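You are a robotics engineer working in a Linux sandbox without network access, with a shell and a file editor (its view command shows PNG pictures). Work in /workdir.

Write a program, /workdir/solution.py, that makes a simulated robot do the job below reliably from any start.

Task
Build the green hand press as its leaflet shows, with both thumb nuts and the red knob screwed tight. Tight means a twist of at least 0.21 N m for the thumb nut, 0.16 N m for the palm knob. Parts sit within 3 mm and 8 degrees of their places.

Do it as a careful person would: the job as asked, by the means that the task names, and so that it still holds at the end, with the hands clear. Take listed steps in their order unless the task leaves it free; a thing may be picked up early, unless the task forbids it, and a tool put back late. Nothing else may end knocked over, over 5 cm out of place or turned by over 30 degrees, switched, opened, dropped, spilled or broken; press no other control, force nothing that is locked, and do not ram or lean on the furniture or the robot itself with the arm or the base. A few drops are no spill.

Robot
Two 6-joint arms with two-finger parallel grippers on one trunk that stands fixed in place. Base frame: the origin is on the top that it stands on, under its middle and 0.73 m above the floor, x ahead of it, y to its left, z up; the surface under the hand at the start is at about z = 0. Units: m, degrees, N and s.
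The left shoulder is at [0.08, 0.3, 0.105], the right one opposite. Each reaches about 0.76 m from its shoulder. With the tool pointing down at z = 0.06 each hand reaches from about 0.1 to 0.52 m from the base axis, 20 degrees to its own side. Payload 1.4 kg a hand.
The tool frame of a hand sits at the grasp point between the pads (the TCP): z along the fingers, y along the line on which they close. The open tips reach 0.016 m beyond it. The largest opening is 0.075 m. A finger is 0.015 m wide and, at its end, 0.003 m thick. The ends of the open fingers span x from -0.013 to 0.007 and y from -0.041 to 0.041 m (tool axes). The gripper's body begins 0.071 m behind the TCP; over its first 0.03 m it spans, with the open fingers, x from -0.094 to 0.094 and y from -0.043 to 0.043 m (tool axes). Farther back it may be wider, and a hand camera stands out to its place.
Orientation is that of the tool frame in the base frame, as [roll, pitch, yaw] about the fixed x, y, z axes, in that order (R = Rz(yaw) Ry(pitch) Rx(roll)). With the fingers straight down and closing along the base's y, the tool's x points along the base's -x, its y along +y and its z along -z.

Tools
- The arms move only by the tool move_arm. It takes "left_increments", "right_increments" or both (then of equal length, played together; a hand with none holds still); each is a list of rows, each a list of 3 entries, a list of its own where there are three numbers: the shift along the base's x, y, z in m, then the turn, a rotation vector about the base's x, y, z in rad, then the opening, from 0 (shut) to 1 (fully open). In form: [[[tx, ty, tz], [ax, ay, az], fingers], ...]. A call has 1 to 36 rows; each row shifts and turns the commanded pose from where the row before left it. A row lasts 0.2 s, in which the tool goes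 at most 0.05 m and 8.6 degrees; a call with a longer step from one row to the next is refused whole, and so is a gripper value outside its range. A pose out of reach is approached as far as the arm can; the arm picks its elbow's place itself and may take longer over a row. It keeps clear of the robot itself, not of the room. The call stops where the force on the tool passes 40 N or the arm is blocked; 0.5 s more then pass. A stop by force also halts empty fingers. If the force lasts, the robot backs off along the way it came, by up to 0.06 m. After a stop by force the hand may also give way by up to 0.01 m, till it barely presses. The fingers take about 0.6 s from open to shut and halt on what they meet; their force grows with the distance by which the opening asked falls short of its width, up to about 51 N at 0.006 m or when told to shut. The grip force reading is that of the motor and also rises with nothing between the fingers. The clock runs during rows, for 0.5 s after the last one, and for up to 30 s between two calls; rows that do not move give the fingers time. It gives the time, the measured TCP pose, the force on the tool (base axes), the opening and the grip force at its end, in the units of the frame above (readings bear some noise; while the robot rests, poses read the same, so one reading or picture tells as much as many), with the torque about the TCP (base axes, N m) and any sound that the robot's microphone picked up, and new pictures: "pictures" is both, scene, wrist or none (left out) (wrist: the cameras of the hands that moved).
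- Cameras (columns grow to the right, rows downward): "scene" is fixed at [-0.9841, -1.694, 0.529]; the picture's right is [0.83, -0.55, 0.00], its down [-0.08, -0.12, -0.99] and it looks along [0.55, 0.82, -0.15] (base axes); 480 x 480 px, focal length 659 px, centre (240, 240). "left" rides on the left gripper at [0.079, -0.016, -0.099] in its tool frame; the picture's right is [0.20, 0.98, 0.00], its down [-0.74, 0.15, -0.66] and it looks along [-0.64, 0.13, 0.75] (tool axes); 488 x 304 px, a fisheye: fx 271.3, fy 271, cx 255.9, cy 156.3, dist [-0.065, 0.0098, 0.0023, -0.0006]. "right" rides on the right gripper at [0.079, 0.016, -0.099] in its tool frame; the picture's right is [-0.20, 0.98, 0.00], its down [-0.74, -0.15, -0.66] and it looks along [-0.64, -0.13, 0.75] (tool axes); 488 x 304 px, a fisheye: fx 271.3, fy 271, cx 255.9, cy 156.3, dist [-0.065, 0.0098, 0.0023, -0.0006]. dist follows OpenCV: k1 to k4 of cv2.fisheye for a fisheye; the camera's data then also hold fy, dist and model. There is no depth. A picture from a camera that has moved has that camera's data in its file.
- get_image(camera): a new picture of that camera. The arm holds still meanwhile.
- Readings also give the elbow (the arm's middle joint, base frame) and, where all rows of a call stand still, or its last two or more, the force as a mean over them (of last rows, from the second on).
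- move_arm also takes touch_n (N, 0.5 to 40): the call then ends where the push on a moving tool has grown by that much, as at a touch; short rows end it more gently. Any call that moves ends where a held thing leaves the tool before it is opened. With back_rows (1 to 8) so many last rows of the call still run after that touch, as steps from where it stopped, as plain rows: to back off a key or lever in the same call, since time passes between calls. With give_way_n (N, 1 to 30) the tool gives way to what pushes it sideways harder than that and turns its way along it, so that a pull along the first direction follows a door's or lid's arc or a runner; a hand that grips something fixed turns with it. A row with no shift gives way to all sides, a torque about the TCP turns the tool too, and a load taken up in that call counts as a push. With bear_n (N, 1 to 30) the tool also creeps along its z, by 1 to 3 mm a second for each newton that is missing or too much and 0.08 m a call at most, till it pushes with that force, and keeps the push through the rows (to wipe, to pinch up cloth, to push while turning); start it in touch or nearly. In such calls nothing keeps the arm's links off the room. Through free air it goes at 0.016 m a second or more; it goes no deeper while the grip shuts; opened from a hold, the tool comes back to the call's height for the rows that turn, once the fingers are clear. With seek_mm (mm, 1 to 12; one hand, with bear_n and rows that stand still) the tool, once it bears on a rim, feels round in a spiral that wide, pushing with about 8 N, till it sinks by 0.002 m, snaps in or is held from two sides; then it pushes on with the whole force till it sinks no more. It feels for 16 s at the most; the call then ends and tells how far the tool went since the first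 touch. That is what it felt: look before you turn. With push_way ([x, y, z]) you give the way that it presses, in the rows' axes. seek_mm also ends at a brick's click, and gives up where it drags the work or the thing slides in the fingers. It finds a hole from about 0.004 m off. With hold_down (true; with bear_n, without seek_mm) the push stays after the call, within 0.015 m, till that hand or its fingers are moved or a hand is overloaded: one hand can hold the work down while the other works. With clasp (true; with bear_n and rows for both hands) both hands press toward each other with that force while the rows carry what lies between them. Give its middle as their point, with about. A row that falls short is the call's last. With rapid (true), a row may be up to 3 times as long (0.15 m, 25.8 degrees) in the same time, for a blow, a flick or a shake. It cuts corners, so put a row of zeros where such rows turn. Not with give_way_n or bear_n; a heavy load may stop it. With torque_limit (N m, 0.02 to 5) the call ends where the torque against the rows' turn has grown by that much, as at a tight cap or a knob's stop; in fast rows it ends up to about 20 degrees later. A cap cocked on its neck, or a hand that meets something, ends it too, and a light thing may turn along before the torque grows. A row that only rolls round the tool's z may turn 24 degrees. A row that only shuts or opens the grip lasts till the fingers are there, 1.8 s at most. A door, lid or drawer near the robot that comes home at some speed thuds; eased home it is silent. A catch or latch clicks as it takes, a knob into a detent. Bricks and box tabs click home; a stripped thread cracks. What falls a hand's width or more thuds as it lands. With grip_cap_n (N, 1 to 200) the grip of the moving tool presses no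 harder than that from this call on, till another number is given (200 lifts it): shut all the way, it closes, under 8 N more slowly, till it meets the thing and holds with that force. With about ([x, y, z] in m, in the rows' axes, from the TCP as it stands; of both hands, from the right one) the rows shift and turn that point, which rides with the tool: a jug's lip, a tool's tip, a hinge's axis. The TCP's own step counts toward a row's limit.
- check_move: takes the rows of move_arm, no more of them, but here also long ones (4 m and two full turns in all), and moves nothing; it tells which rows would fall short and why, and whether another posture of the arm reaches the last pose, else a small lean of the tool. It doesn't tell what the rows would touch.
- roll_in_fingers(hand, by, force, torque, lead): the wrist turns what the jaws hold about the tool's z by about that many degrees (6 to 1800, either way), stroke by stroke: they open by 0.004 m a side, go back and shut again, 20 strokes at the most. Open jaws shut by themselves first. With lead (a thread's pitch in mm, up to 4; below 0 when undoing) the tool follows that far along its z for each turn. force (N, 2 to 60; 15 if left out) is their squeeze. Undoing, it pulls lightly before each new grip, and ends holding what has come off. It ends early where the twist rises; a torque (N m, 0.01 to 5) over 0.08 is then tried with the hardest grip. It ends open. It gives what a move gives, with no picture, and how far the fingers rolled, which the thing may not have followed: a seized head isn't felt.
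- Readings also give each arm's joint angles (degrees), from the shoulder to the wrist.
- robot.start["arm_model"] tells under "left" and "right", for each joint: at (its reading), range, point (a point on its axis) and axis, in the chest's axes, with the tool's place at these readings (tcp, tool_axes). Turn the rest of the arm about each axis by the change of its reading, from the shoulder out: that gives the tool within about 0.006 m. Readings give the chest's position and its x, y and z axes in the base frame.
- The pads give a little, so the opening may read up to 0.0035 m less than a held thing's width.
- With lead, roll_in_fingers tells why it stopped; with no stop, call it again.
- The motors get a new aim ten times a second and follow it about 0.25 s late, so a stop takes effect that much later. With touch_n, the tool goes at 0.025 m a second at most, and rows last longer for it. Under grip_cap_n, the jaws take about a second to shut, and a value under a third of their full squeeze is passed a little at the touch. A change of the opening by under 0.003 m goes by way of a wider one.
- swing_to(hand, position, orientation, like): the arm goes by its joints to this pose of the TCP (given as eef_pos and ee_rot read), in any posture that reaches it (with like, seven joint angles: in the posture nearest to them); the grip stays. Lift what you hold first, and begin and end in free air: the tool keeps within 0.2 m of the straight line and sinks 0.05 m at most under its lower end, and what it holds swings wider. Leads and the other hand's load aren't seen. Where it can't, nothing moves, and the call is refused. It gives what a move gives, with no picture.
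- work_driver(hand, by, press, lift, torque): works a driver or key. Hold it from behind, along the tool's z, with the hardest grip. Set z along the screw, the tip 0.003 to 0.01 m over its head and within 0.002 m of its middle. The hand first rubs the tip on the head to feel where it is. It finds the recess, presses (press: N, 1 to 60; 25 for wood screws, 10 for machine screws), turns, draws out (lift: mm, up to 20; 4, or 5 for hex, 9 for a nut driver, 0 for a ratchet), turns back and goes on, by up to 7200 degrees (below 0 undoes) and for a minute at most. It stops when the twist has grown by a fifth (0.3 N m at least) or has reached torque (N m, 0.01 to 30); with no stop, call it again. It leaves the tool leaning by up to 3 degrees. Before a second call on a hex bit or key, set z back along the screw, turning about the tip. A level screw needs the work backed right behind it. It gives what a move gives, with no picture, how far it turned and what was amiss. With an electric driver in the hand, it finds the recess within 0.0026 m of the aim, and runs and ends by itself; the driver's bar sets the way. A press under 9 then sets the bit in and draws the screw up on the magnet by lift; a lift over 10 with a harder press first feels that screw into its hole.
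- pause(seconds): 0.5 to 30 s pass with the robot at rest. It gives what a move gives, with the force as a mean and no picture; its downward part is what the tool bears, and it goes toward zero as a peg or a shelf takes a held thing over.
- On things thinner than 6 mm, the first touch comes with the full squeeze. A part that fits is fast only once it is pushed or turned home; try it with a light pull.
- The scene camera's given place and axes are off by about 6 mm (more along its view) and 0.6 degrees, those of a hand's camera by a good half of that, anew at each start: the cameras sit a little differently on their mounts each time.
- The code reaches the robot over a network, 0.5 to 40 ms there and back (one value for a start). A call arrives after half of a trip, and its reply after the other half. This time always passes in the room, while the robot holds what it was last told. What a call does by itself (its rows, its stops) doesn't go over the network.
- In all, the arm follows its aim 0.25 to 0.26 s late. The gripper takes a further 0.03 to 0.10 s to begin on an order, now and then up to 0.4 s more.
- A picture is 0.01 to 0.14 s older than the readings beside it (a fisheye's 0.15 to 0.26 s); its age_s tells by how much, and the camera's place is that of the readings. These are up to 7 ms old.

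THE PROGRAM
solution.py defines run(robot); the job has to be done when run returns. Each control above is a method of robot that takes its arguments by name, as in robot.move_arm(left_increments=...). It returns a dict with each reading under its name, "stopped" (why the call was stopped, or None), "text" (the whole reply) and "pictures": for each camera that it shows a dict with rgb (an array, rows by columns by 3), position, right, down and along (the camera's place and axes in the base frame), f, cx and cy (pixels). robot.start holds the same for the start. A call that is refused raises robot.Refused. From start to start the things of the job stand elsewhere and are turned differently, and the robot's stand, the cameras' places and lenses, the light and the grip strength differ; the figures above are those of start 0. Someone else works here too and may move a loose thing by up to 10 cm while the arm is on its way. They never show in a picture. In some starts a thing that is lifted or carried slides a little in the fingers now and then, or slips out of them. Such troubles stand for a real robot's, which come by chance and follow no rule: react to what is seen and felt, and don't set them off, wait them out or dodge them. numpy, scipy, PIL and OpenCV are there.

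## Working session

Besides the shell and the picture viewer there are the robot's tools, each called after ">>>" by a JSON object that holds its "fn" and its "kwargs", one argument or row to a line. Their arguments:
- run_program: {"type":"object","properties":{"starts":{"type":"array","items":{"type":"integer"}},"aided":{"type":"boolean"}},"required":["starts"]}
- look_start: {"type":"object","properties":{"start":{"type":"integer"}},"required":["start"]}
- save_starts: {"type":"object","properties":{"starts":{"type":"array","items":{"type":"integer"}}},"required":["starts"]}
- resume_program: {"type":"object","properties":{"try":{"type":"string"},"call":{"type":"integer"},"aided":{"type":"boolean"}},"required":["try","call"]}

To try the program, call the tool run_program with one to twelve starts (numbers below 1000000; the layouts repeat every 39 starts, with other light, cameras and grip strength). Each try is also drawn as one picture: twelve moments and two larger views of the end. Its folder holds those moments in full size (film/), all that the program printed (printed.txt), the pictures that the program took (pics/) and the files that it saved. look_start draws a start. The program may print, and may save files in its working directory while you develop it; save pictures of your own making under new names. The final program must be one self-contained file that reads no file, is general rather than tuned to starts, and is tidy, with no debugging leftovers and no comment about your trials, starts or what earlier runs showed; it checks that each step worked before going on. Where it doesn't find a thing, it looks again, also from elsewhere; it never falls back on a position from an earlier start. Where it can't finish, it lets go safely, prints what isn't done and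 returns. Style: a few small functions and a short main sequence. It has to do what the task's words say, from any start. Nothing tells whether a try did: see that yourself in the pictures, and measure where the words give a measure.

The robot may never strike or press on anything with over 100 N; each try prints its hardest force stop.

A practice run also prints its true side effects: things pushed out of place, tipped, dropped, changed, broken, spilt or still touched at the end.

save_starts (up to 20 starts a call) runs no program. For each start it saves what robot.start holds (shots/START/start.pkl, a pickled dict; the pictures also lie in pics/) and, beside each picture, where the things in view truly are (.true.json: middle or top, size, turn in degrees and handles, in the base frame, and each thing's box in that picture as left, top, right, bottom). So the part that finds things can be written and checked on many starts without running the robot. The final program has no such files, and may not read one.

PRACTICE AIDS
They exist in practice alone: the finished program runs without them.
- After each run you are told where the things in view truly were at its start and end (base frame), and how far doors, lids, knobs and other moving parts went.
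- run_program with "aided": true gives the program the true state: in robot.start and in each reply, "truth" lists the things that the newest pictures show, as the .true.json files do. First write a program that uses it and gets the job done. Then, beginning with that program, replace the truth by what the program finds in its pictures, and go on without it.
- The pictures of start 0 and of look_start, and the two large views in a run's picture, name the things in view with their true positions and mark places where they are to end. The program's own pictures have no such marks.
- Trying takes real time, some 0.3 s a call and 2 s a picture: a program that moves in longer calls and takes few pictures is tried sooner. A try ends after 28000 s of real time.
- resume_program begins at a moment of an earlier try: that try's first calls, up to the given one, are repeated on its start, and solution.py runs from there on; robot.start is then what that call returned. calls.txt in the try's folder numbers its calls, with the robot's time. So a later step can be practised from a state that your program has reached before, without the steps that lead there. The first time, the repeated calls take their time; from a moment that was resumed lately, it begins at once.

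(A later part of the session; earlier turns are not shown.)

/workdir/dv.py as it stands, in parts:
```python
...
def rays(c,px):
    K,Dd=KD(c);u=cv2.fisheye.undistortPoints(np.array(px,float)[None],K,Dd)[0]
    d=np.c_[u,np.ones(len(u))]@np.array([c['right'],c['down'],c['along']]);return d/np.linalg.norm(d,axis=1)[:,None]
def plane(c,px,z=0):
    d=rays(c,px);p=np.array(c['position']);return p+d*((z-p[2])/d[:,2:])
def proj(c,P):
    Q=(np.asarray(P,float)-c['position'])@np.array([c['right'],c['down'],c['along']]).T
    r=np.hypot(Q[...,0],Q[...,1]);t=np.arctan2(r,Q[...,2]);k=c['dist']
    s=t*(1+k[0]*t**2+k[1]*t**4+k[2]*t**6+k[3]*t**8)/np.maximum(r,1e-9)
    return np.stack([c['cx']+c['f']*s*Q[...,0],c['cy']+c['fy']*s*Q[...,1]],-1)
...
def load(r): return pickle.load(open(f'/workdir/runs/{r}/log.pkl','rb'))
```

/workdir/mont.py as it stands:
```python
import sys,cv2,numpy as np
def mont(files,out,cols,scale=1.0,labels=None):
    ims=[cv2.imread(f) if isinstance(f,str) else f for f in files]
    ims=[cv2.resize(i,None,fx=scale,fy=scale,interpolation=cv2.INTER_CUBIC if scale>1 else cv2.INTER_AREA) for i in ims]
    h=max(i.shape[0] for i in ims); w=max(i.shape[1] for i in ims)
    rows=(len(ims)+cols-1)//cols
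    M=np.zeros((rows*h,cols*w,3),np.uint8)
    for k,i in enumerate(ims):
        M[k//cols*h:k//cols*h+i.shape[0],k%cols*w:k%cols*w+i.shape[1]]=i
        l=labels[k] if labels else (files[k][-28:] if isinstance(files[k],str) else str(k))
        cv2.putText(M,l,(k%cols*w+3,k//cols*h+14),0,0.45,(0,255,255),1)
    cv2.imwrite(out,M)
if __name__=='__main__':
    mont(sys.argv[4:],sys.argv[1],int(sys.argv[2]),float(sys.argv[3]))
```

View /workdir/tmp/m1.png

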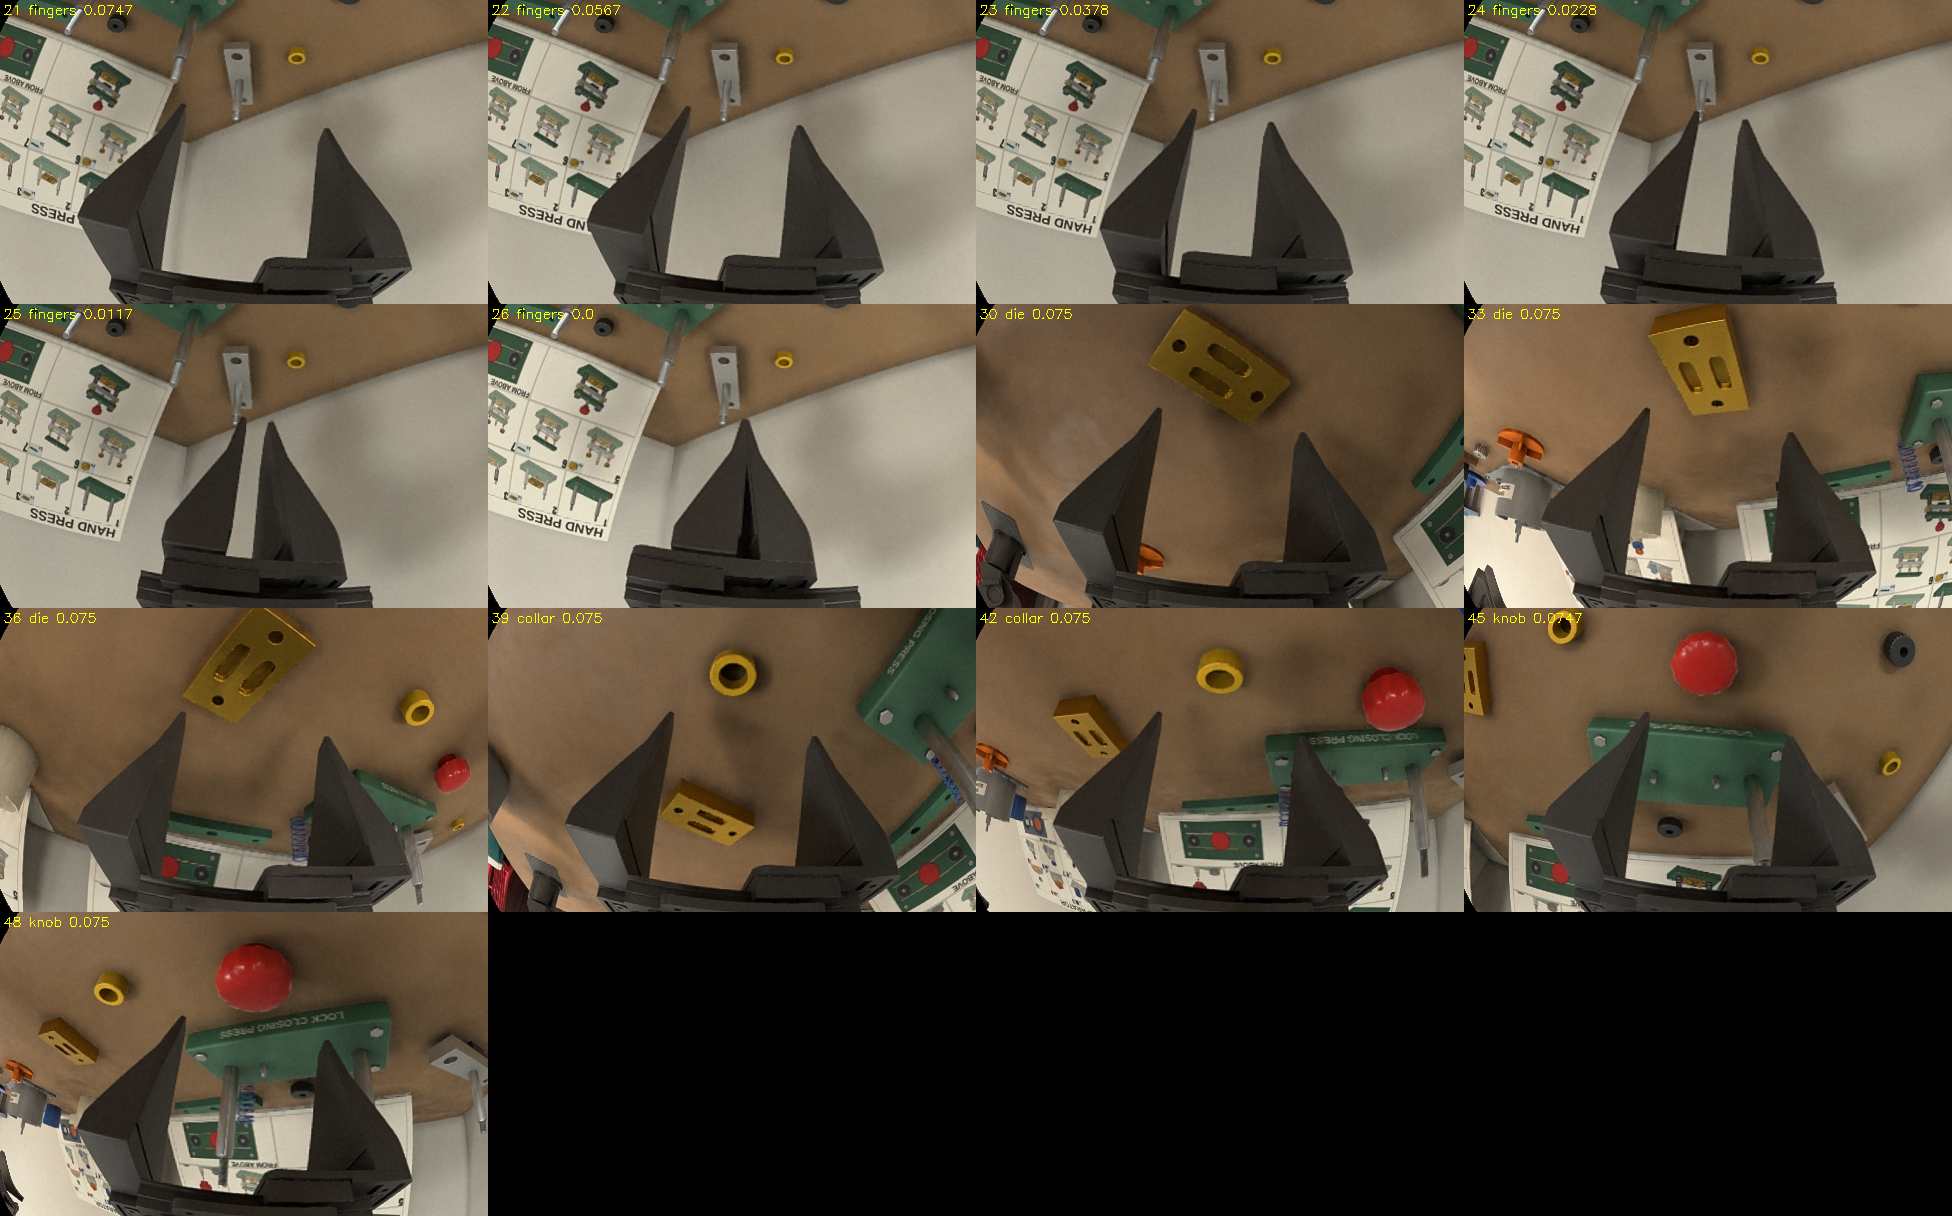

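View /workdir/tmp/m2.png

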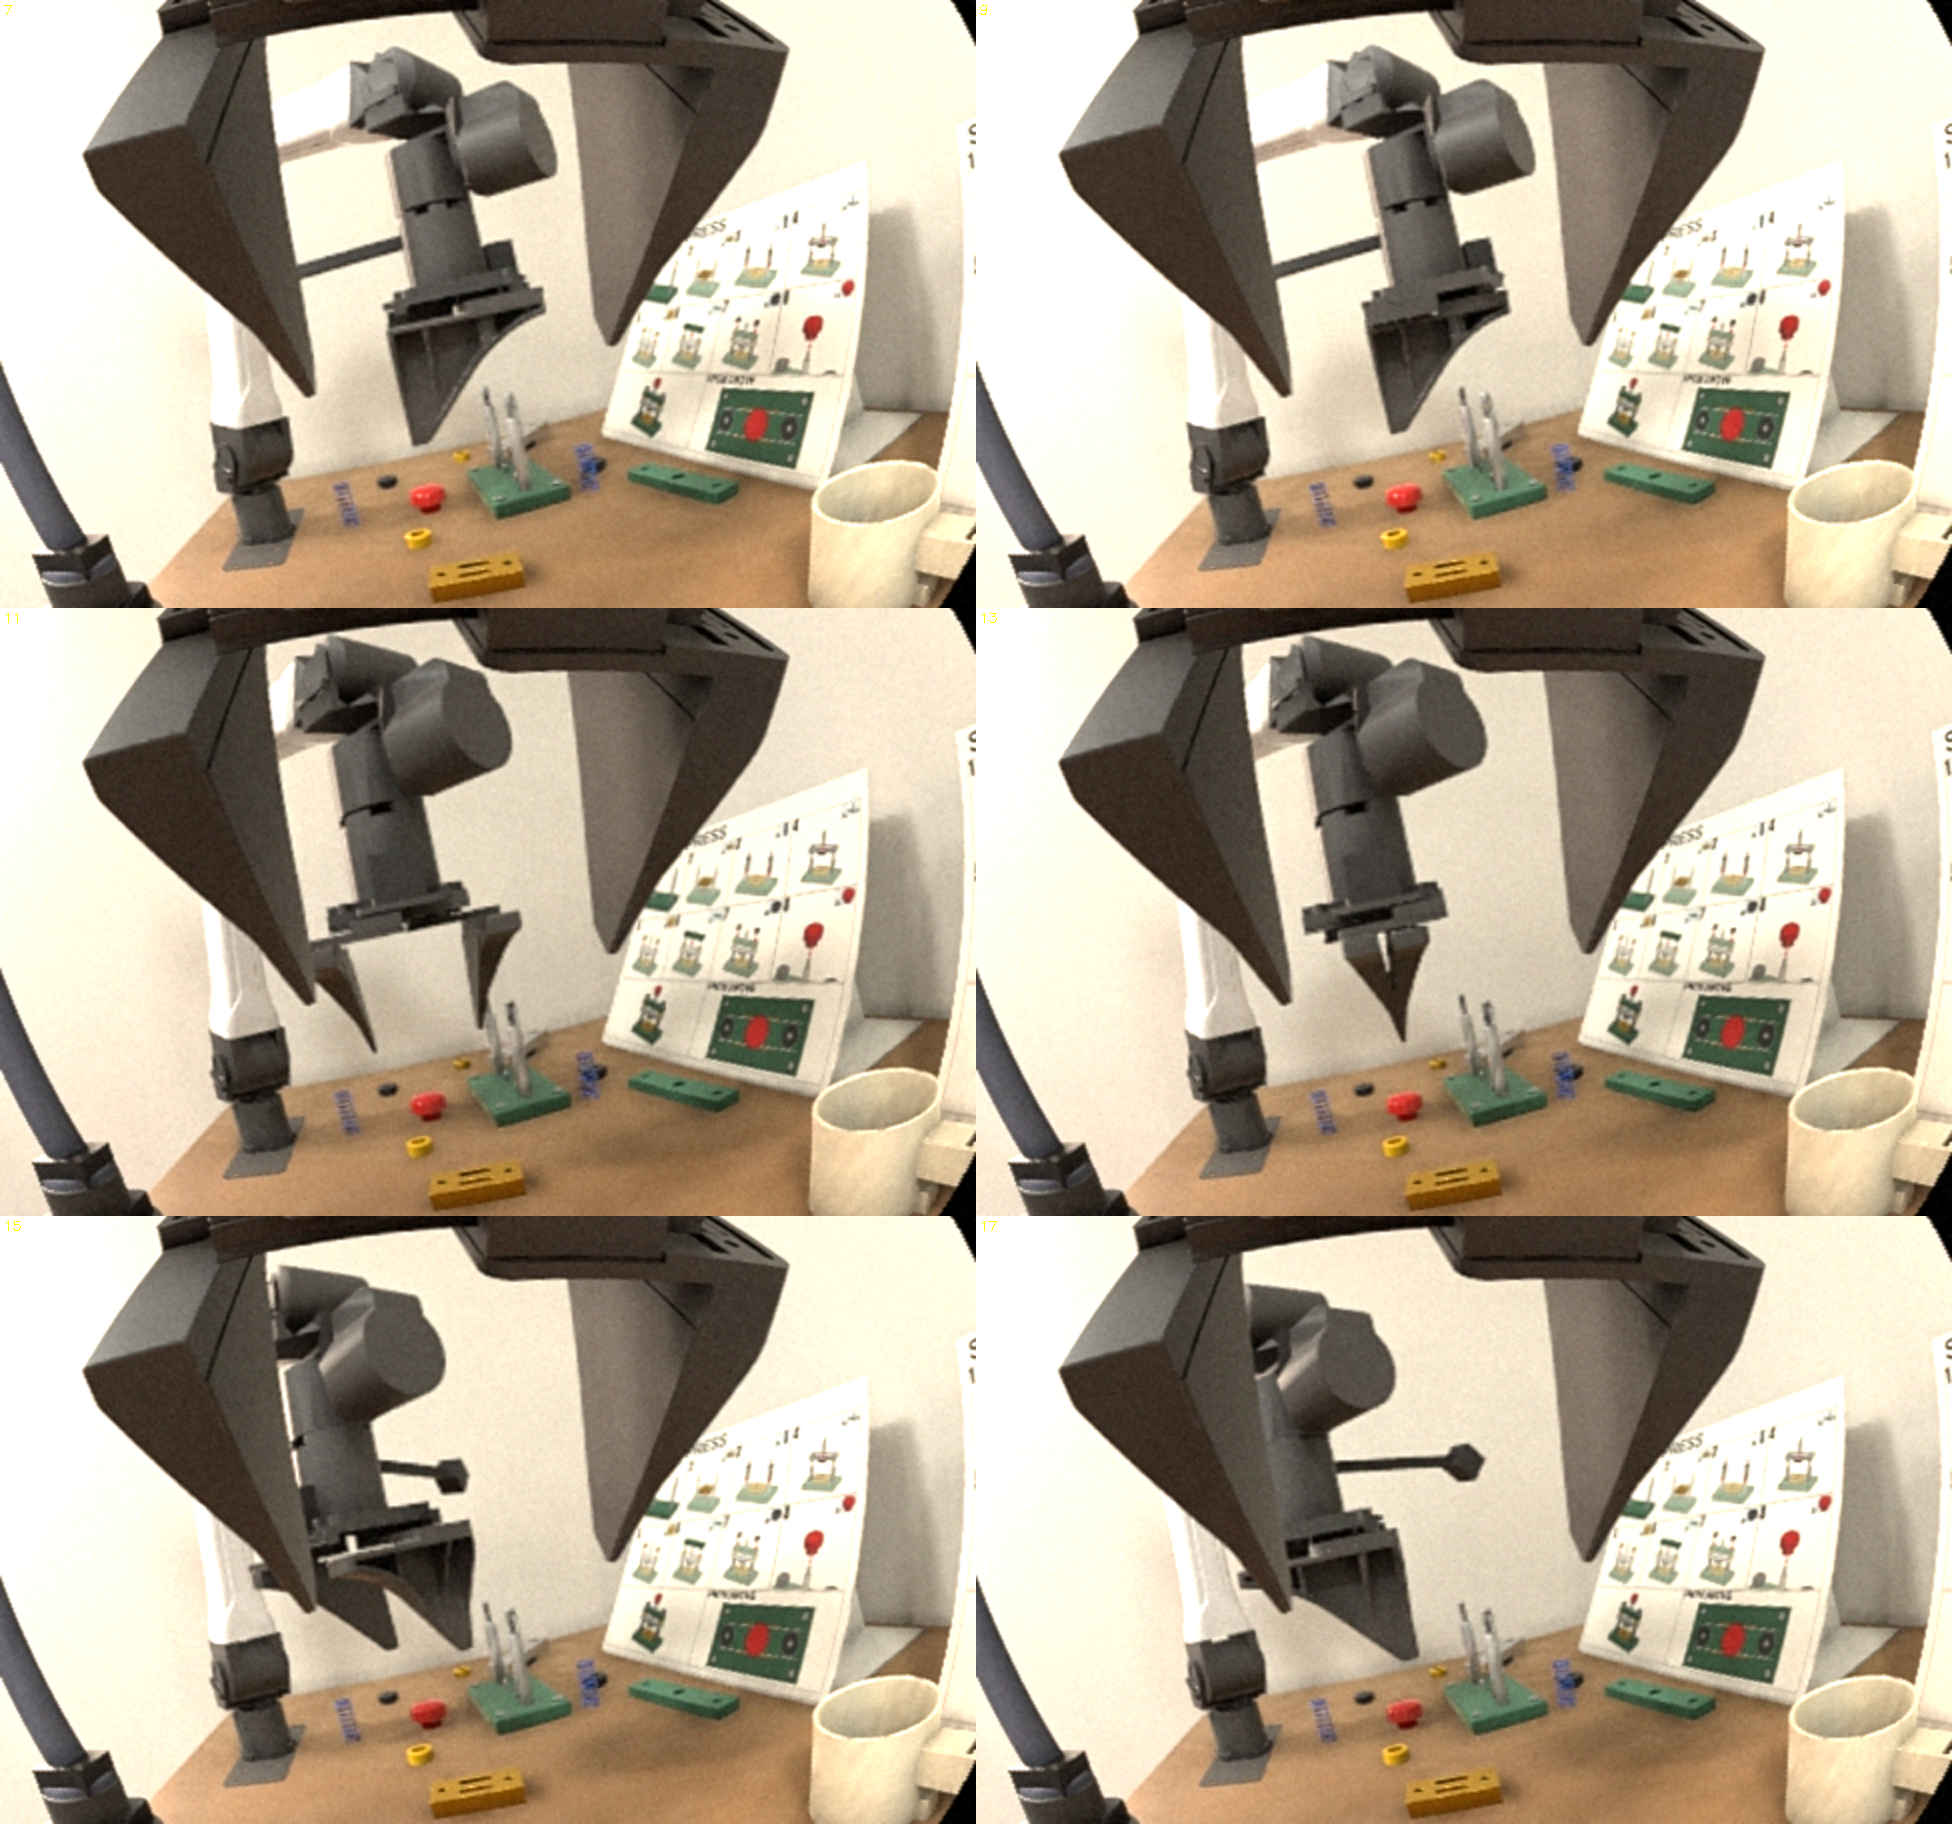

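```bash
cd /workdir
python3 - <<'E'
from dv import *
def oz(c,ctr,z,half=0.1,res=0.00025,gain=1.4):
    X,Y=np.meshgrid(np.arange(ctr[0]+half*0.7,ctr[0]-half*0.7,-res),np.arange(ctr[1]+half,ctr[1]-half,-res),indexing='ij')
    uv=proj(c,np.stack([X,Y,X*0+z],-1)).astype(np.float32)
    im=cv2.convertScaleAbs(cv2.remap(np.ascontiguousarray(c['rgb'][:,:,::-1]),uv[...,0],uv[...,1],cv2.INTER_CUBIC),alpha=gain)
    im[::40,::4]=255;im[::4,::40]=255
    return im
L=load('005_start0');P=lambda i:L[i]['o']['pictures']['left']
L2=load('006_start4');Q=lambda i:L2[i]['o']['pictures']['left']
mont([oz(P(8),(0.35,0.19),0.016),oz(P(2),(0.35,0.19),0.016),oz(P(23),(0.276,0.117),0.012),oz(P(59),(0.458,0.271),0.024),oz(Q(30),(0.263,0.08),0.016),oz(Q(39),(0.23,0.195),0.012)],'tmp/m1.png',2)
E
```

```text
(no output)
```

View /workdir/tmp/m1.png

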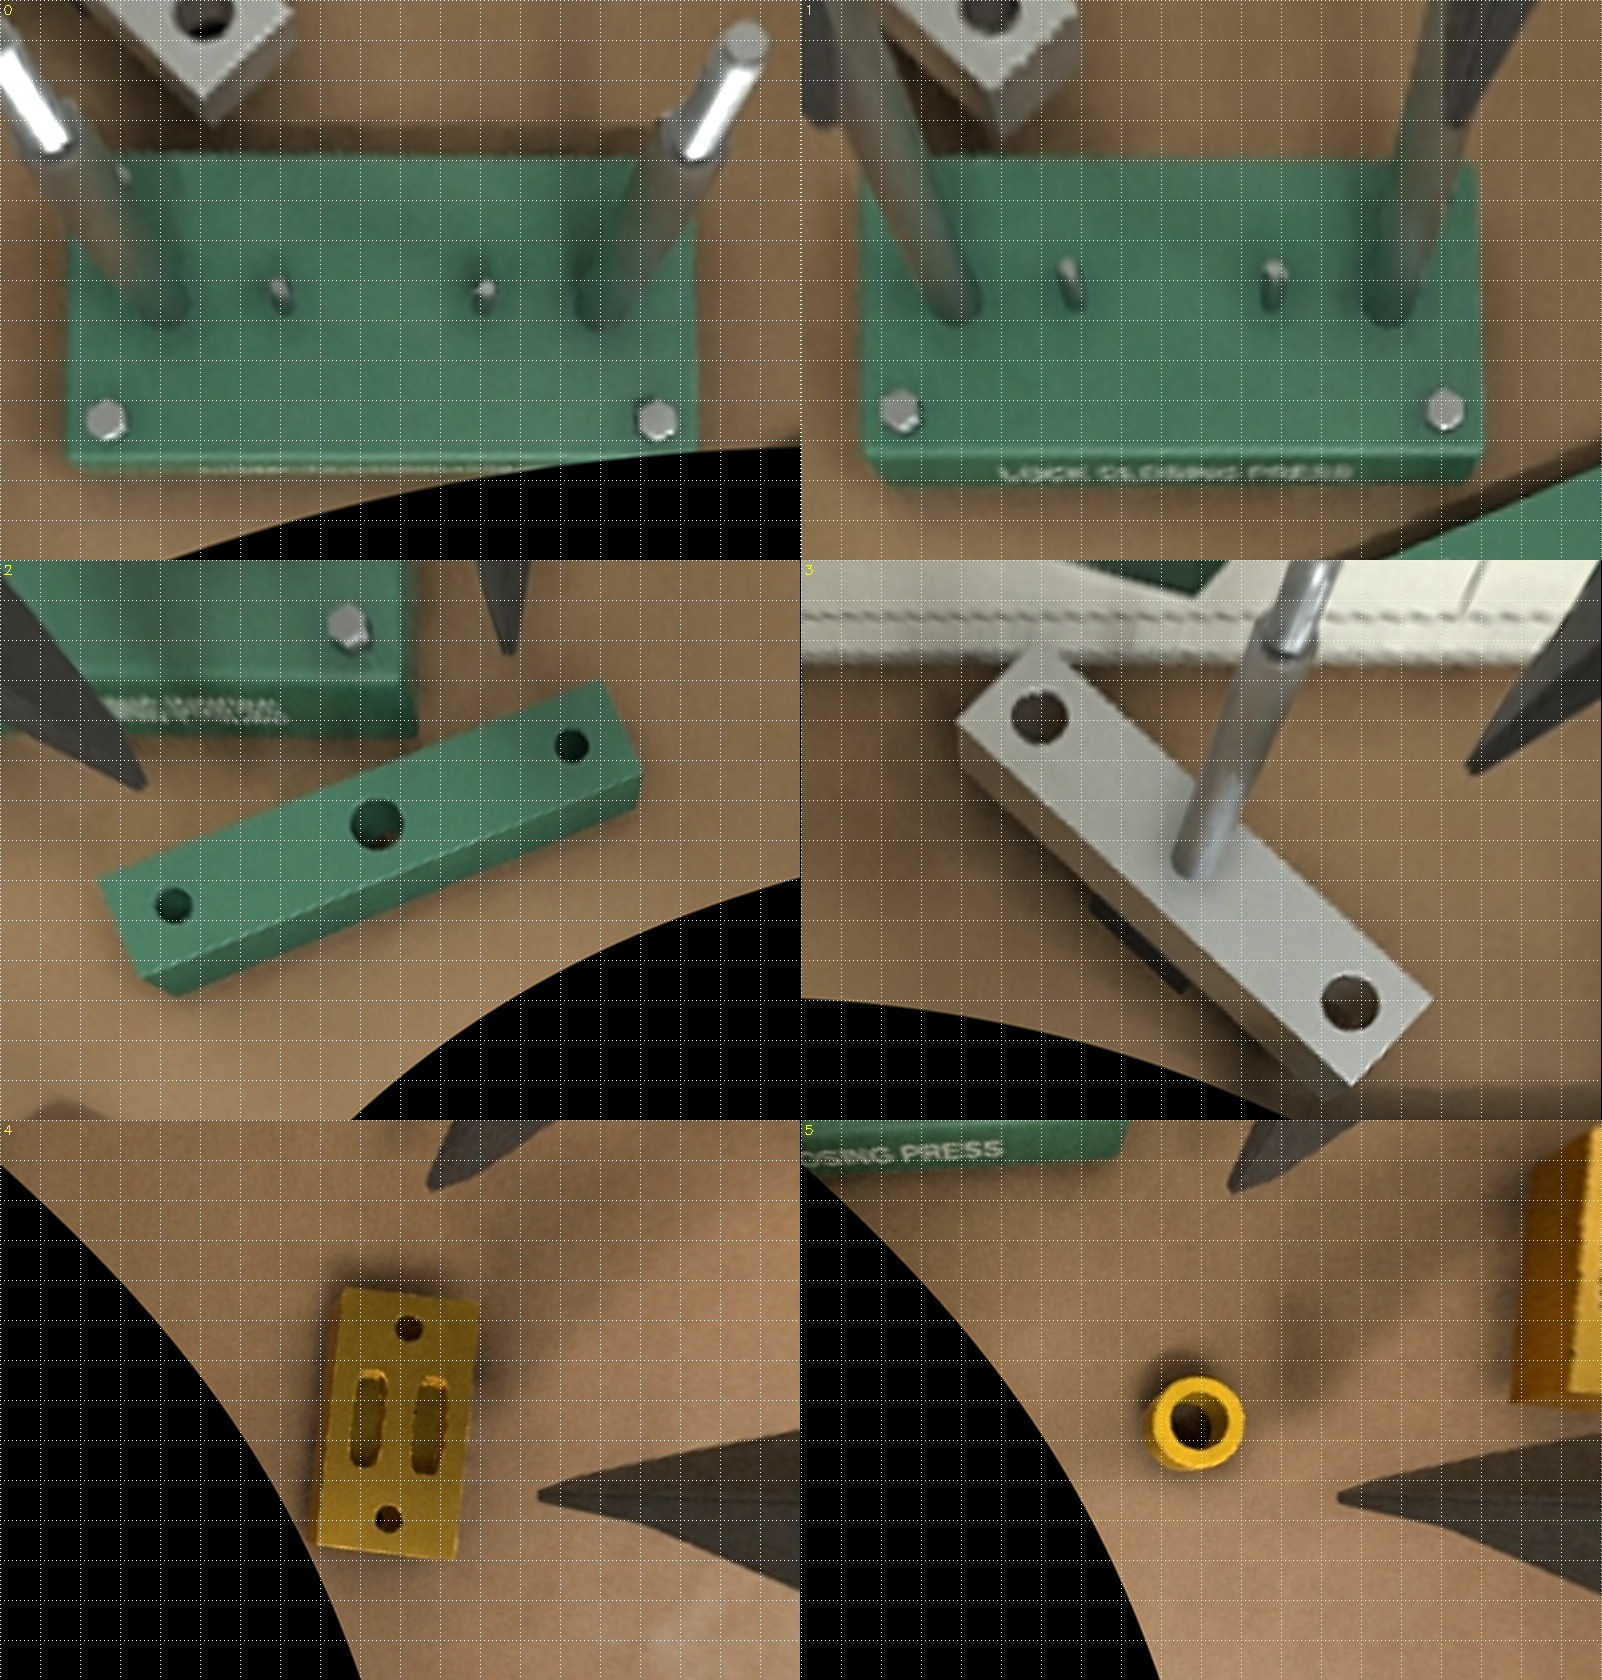

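```bash
cd /workdir; cat > ef.py <<'E'
"""dev edge fitter (mm units)"""
import numpy as np, cv2
from scipy.spatial.transform import Rotation as Rot
def T(R=np.eye(3),p=(0,0,0)):
    M=np.eye(4);M[:3,:3]=R;M[:3,3]=p;return M
def twist(x): return T(Rot.from_rotvec(x[3:]).as_matrix(),x[:3])
def untwist(M): return np.r_[M[:3,3],Rot.from_matrix(M[:3,:3]).as_rotvec()]
def ap(M,P): return P@M[:3,:3].T+M[:3,3]
inv=np.linalg.inv
def unit(v): return v/(np.linalg.norm(v,axis=-1,keepdims=True)+1e-12)
def flat(x,y,yaw,z=0): return T(Rot.from_euler('z',yaw,degrees=True).as_matrix(),(x,y,z))
class Solid:
    def __init__(s,rings,hole=False):
        V=np.array(rings,float);W=np.roll(V,-1,1);s.hole=hole;s.V=V.reshape(-1,3)
        up=np.broadcast_to([0,0,1.],V[:1].shape)
        if hole: s.a,s.b,s.n1,s.n2=V[0],W[0],up[0],up[0];s.sharp=np.ones(len(s.a),bool);return
        side=unit(np.cross(W[1:]-V[:-1],V[1:]-W[:-1]));N=np.concatenate([-up,side,up])
        c=lambda *a:np.concatenate([x.reshape(-1,3) for x in a])
        s.a,s.b,s.n1,s.n2=c(V,V[:-1]),c(W,V[1:]),c(N[:-1],np.roll(side,1,1)),c(N[1:],side)
        s.sharp=(s.n1*s.n2).sum(1)<0.6
        s.N=c(side,-up[:,0],up[:,0]);s.d=(s.N*c((V[:-1]+W[1:]+V[1:]+W[:-1])/4,V[0,0],V[-1,0])).sum(1)
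    def blocks(s,P,eye,margin=-0.15):
        if s.hole: return np.zeros(len(P),bool)
        f=P@s.N.T-s.d-margin;g=eye@s.N.T-s.d-margin
        with np.errstate(all='ignore'): t=f/(f-g)
        lo=np.where(f>0,np.where(g>0,2,t),0).max(1);hi=np.where((g>0)&(f<=0),t,1).min(1)
        return lo<hi
def ring(x,y,z,r,n=24,ph=0):
    a=np.arange(n)*2*np.pi/n+ph;return np.c_[x+r*np.cos(a),y+r*np.sin(a),np.full(n,z)]
def rod(x,y,prof,n=24,ph=0): return Solid([ring(x,y,z,r*(1.004 if n==24 else 1),n,ph) for z,r in prof])
def hole(x,y,z,r): return Solid([ring(x,y,z,r*1.004)],True)
def box(a,b,prof): return Solid([[(i*(a-c),j*(b-c),z) for i,j in((1,1),(-1,1),(-1,-1),(1,-1))] for z,c in prof])
class View:
    def __init__(s,c):
        s.c=c;s.rgb=c['rgb'];s.im=cv2.GaussianBlur(c['rgb'].astype(np.float32),(0,0),0.6)
        s.M=T(Rot.from_matrix(np.array([c['right'],c['down'],c['along']]).T).as_matrix(),np.array(c['position'])*1000)
    def proj(s,Q):
        c=s.c;r=np.hypot(Q[...,0],Q[...,1]);t=np.arctan2(r,Q[...,2]);k=c['dist'];t2=t*t
        m=t*(1+t2*(k[0]+t2*(k[1]+t2*(k[2]+t2*k[3]))))/np.maximum(r,1e-9)
        return np.stack([c['cx']+c['f']*m*Q[...,0],c['cy']+c['fy']*m*Q[...,1]],-1)
def samples(v,shape,M,others=(),step=3):
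    """M: camera-from-part. returns solid idx, edge idx, frac, weight"""
    eye=inv(M)[:3,3];out=[]
    for i,s in enumerate(shape):
        e=eye-(s.a+s.b)/2;v1=(e*s.n1).sum(1)>0;v2=(e*s.n2).sum(1)>0
        k=np.nonzero((v1!=v2)|(v1&v2&s.sharp))[0]
        L=np.linalg.norm(v.proj(ap(M,s.a[k]))-v.proj(ap(M,s.b[k])),axis=1);n=np.maximum(1,L//step).astype(int)
        kk=np.repeat(k,n);fr=(np.arange(n.sum())-np.repeat(np.cumsum(n)-n,n)+.5)/np.repeat(n,n)
        out.append(np.c_[np.full(len(kk),i),kk,fr,np.minimum(np.repeat(L/n,n)/step,1),(v1!=v2)[kk]])
    S=np.concatenate(out);P,_=points(shape,S);uv=v.proj(ap(M,P))
    ok=(uv[:,0]>3)&(uv[:,0]<484)&(uv[:,1]>3)&(uv[:,1]<300)
    for s in shape: ok&=~s.blocks(P,eye)
    for sh,N,mg in others:
        X=inv(N)@M
        for s in sh: ok&=~s.blocks(ap(X,P),inv(N)[:3,3],mg)
    return S[ok]
def points(shape,S):
    off=np.cumsum([0]+[len(s.a) for s in shape]);k=off[S[:,0].astype(int)]+S[:,1].astype(int)
    a=np.concatenate([s.a for s in shape])[k];b=np.concatenate([s.b for s in shape])[k]
    return a+(b-a)*S[:,2:3],unit(b-a)
def match(v,shape,M,S,rad):
    P,Tn=points(shape,S);uv=v.proj(ap(M,P));t=unit(v.proj(ap(M,P+Tn*0.1))-uv);n=np.c_[-t[:,1],t[:,0]]
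    o=np.arange(-rad-1.5,rad+1.51,0.5)
    prof=sum(cv2.remap(v.im,(uv[:,None]+n[:,None]*o[None,:,None]+t[:,None]*a).astype(np.float32),None,cv2.INTER_CUBIC,borderMode=cv2.BORDER_REPLICATE) for a in(-1,0,1))/3
    g=np.linalg.norm(prof[:,2:]-prof[:,:-2],axis=2);o=o[2:-2]
    c,l,r=g[:,1:-1],g[:,:-2],g[:,2:]
    sc=np.where((c>=l)&(c>=r),np.sqrt(c)*np.exp(-0.5*(o/rad*1.3)**2),0);j=sc.argmax(1);i=np.arange(len(j))
    c,l,r=c[i,j],l[i,j],r[i,j];d=o[j]+0.25*(l-r)/np.minimum(l-2*c+r,-1e-6)
    w=np.where(sc[i,j]>0,np.clip((c-2)/10,0,1),0)*S[:,3]
    return uv+n*d[:,None],n,w
def resid(v,shape,M,S,tgt,n):
    P,_=points(shape,S);return ((v.proj(ap(M,P))-tgt)*n).sum(1)
def fit(v,shape,M0,others=(),rads=(8,6,4,3,2,2),sig=(10,10,10,.1,.1,.1),prior=None):
    M=M0;prior=M0 if prior is None else prior;Pi=np.diag(1/np.array(sig,float)**2)
    for rad in rads:
        S=samples(v,shape,M,others);tgt,n,w=match(v,shape,M,S,rad);P,_=points(shape,S)
        for it in range(4):
            uv=v.proj(ap(M,P));r=((uv-tgt)*n).sum(1)
            g=np.stack([((v.proj(ap(M,P+e*0.01))-uv)*n).sum(1)/0.01 for e in np.eye(3)],1);J=np.c_[g,np.cross(P,g)]
            W=w/(1+(r/(rad/5))**2)**1.5;H=J.T@(J*W[:,None])+Pi
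            M=M@twist(-np.linalg.solve(H,J.T@(W*r)+Pi@untwist(inv(prior)@M)))
    return M,dict(S=S,tgt=tgt,n=n,w=w,r=r,H=H,q=(w*(abs(r)<0.7)).sum()/S[:,3].sum())
def draw(v,shape,M,info=None,others=(),z=4,pad=15,crop=True):
    S=samples(v,shape,M,others);P,_=points(shape,S);uv=v.proj(ap(M,P))
    im=cv2.resize(cv2.convertScaleAbs(v.rgb[:,:,::-1],alpha=1.3),None,fx=z,fy=z,interpolation=cv2.INTER_CUBIC)
    for p in uv: cv2.circle(im,tuple(((p+.5)*z*16-8).astype(int)),16,(255,0,255),-1,cv2.LINE_AA,4)
    if not crop or not len(uv): return im
    a=np.maximum(uv.min(0)-pad,0).astype(int)*z;b=(uv.max(0)+pad).astype(int)*z
    return im[a[1]:b[1],a[0]:b[0]]
E
cat > fingers.py <<'E'
from dv import *
L=load('006_start4')
ims=[cv2.convertScaleAbs(L[i]['o']['pictures']['left']['rgb'][90:,40:440,::-1].copy(),alpha=2.0) for i in (21,23,25,26)]
ims=[cv2.resize(i,None,fx=2.5,fy=2.5,interpolation=cv2.INTER_CUBIC) for i in ims]
for im in ims:
    for x in range(40,440,20): cv2.putText(im,str(x),(int((x-40)*2.5),28),0,0.35,(255,0,0));im[::5,int((x-40)*2.5)]=(255,0,0)
    for y in range(100,304,20): cv2.putText(im,str(y),(0,int((y-90)*2.5)),0,0.35,(255,0,0));im[int((y-90)*2.5),::5]=(255,0,0)
mont(ims,'tmp/m1.png',2)
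E
python3 fingers.py
```

```text
(no output)
```

View /workdir/tmp/m1.png

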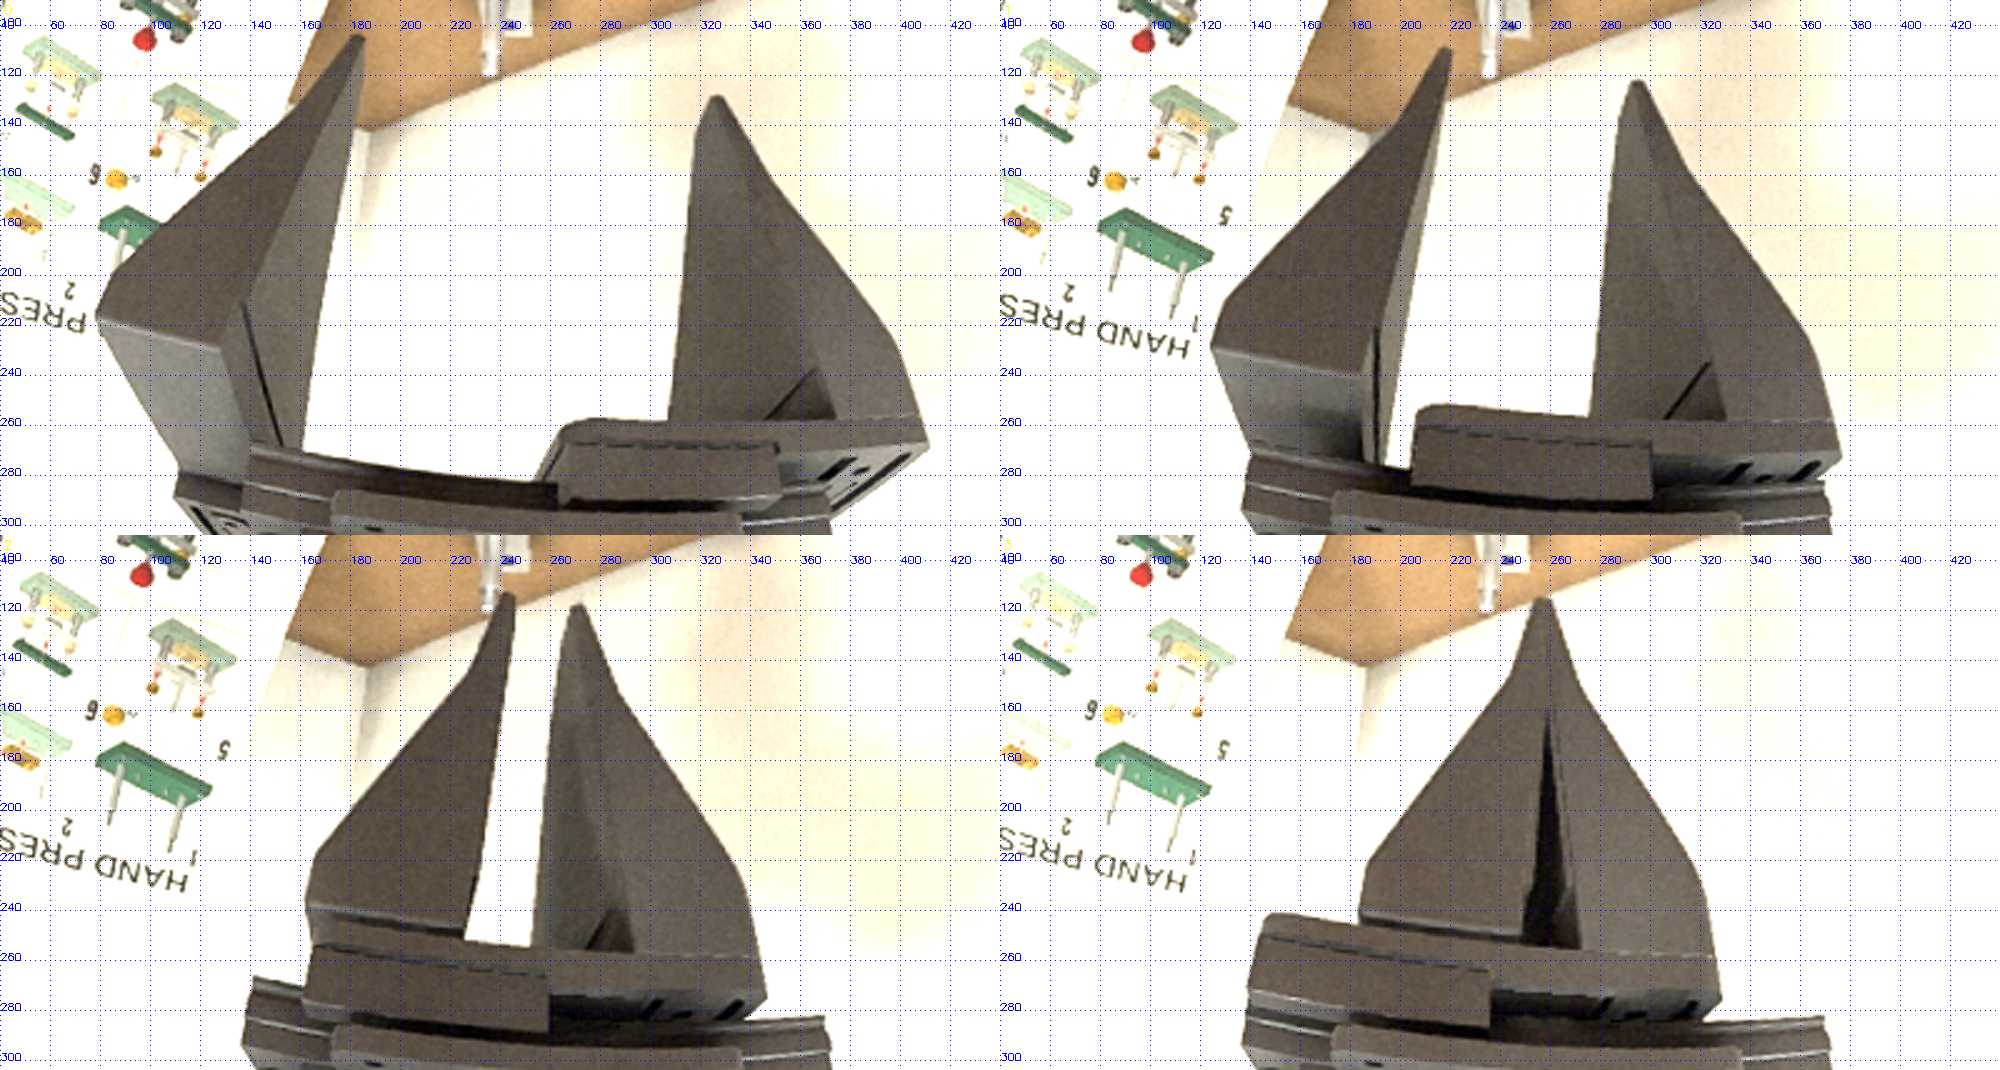

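```bash
cd /workdir; cat > tri.py <<'E'
from dv import *
from ef import *
L=load('006_start4');o=L[21]['o'];c=dict(o['pictures']['left'])
Tt=T(Rot.from_euler('xyz',o['left_ee_rot'],degrees=True).as_matrix(),np.array(o['left_eef_pos'])*1000)
X=inv(Tt)@View(c).M;print(X)
c.update(position=X[:3,3],right=X[:3,0],down=X[:3,1],along=X[:3,2])
G=np.array([74.7,37.8,11.7,0])/2
def tri(px,s):
    d=rays(c,px);A=0;b=0
    for di,g in zip(d,G):
        Q=np.eye(3)-np.outer(di,di);A=A+Q;b=b+Q@(X[:3,3]-[0,s*g,0])
    p=np.linalg.solve(A,b);return p.round(1),np.abs(proj(c,p+np.outer(G*s,[0,1,0]))-px).max().round(1)
for n,px,s in [('tip',[(184,104.5),(218,109.5),(243.5,113.5),(255,115)],-1),('kink',[(154,137),(197,143),(226,148.5),(240,151)],-1),('bend',[(85,200),(130,211),(166,220),(186,223)],-1),('ob',[(78.5,217.5),(124.5,229),(162,238),(183,241)],-1),('ib',[(127.5,229),(184,240),(226,245),(248,246)],-1),
 ('tip',[(326.5,128.5),(295,122.5),(271,118),(259,115.5)],1),('bend',[(398,227),(364,226),(336,225),(321,224)],1),('ob',[(408,257),(373,258),(343,259),(326,259)],1),('ob2',[(411,267),(376,270),(346,273),(328,274)],1)]: print(n,s,*tri(px,s))
for px,s in (([(318.5,142),(315,180),(311,220),(307.5,258)],1),([(184,110),(178,150),(171,195),(165,235),(160.5,270)],-1)):
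    d=rays(c,px);print((X[:3,3]+d*((s*G[0]-X[1,3])/d[:,1:2])).round(1))
# side view of the other gripper
ims=[]
for i in (7,11,17,13):
    o=L[i-1]['o'];cc=L[i]['o']['pictures']['right'];Tt=T(Rot.from_euler('xyz',o['left_ee_rot'],degrees=True).as_matrix(),np.array(o['left_eef_pos']))
    A,Z=np.meshgrid(np.arange(-0.16,0.16,0.0005),np.arange(-0.31,0.05,0.0005))
    P=np.stack([A,A*0,Z],-1) if i in(7,17) else np.stack([A*0-0.044,A,Z],-1)
    uv=proj(cc,ap(Tt,P)).astype(np.float32);im=cv2.remap(cv2.convertScaleAbs(cc['rgb'][:,:,::-1],alpha=1.5),uv[...,0],uv[...,1],cv2.INTER_CUBIC)
    im[20::40,::4]=(255,0,0);im[::4,::40]=(255,0,0);im[620,:]=(0,0,255);im[:,320]=(0,0,255);ims.append(im)
mont(ims[:3],'tmp/m1.png',3)
E
python3 tri.py
```

```text
[[  0.2015  -0.7391  -0.6427  79.6552]
 [  0.9795   0.1504   0.1342 -17.1077]
 [ -0.0026  -0.6566   0.7542 -99.302 ]
 [  0.       0.       0.       1.    ]]
tip -1 [ 5.9 -2.3 19.4] 0.5
kink -1 [  7.2  -8.7 -12. ] 1.1
bend -1 [  6.8 -25.1 -51.2] 1.4
ob -1 [  6.2 -25.1 -58. ] 1.4
ib -1 [  8.6  -5.2 -58.5] 1.6
tip 1 [ 7.   0.  17.9] 0.5
bend 1 [  5.8  22.6 -44.6] 0.5
ob 1 [  7.   21.7 -60.1] 0.9
ob2 1 [  6.5  22.1 -65.1] 1.3
[[ -5.   37.4  21. ]
 [-19.2  37.3   4.1]
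 [-32.9  37.4 -13.8]
 [-44.2  37.4 -32.1]]
[[  9.2 -37.3   9. ]
 [ -6.8 -37.4  -2. ]
 [-20.9 -37.4 -18.8]
 [-30.1 -37.4 -35.9]
 [-37.2 -37.4 -51.5]]
```

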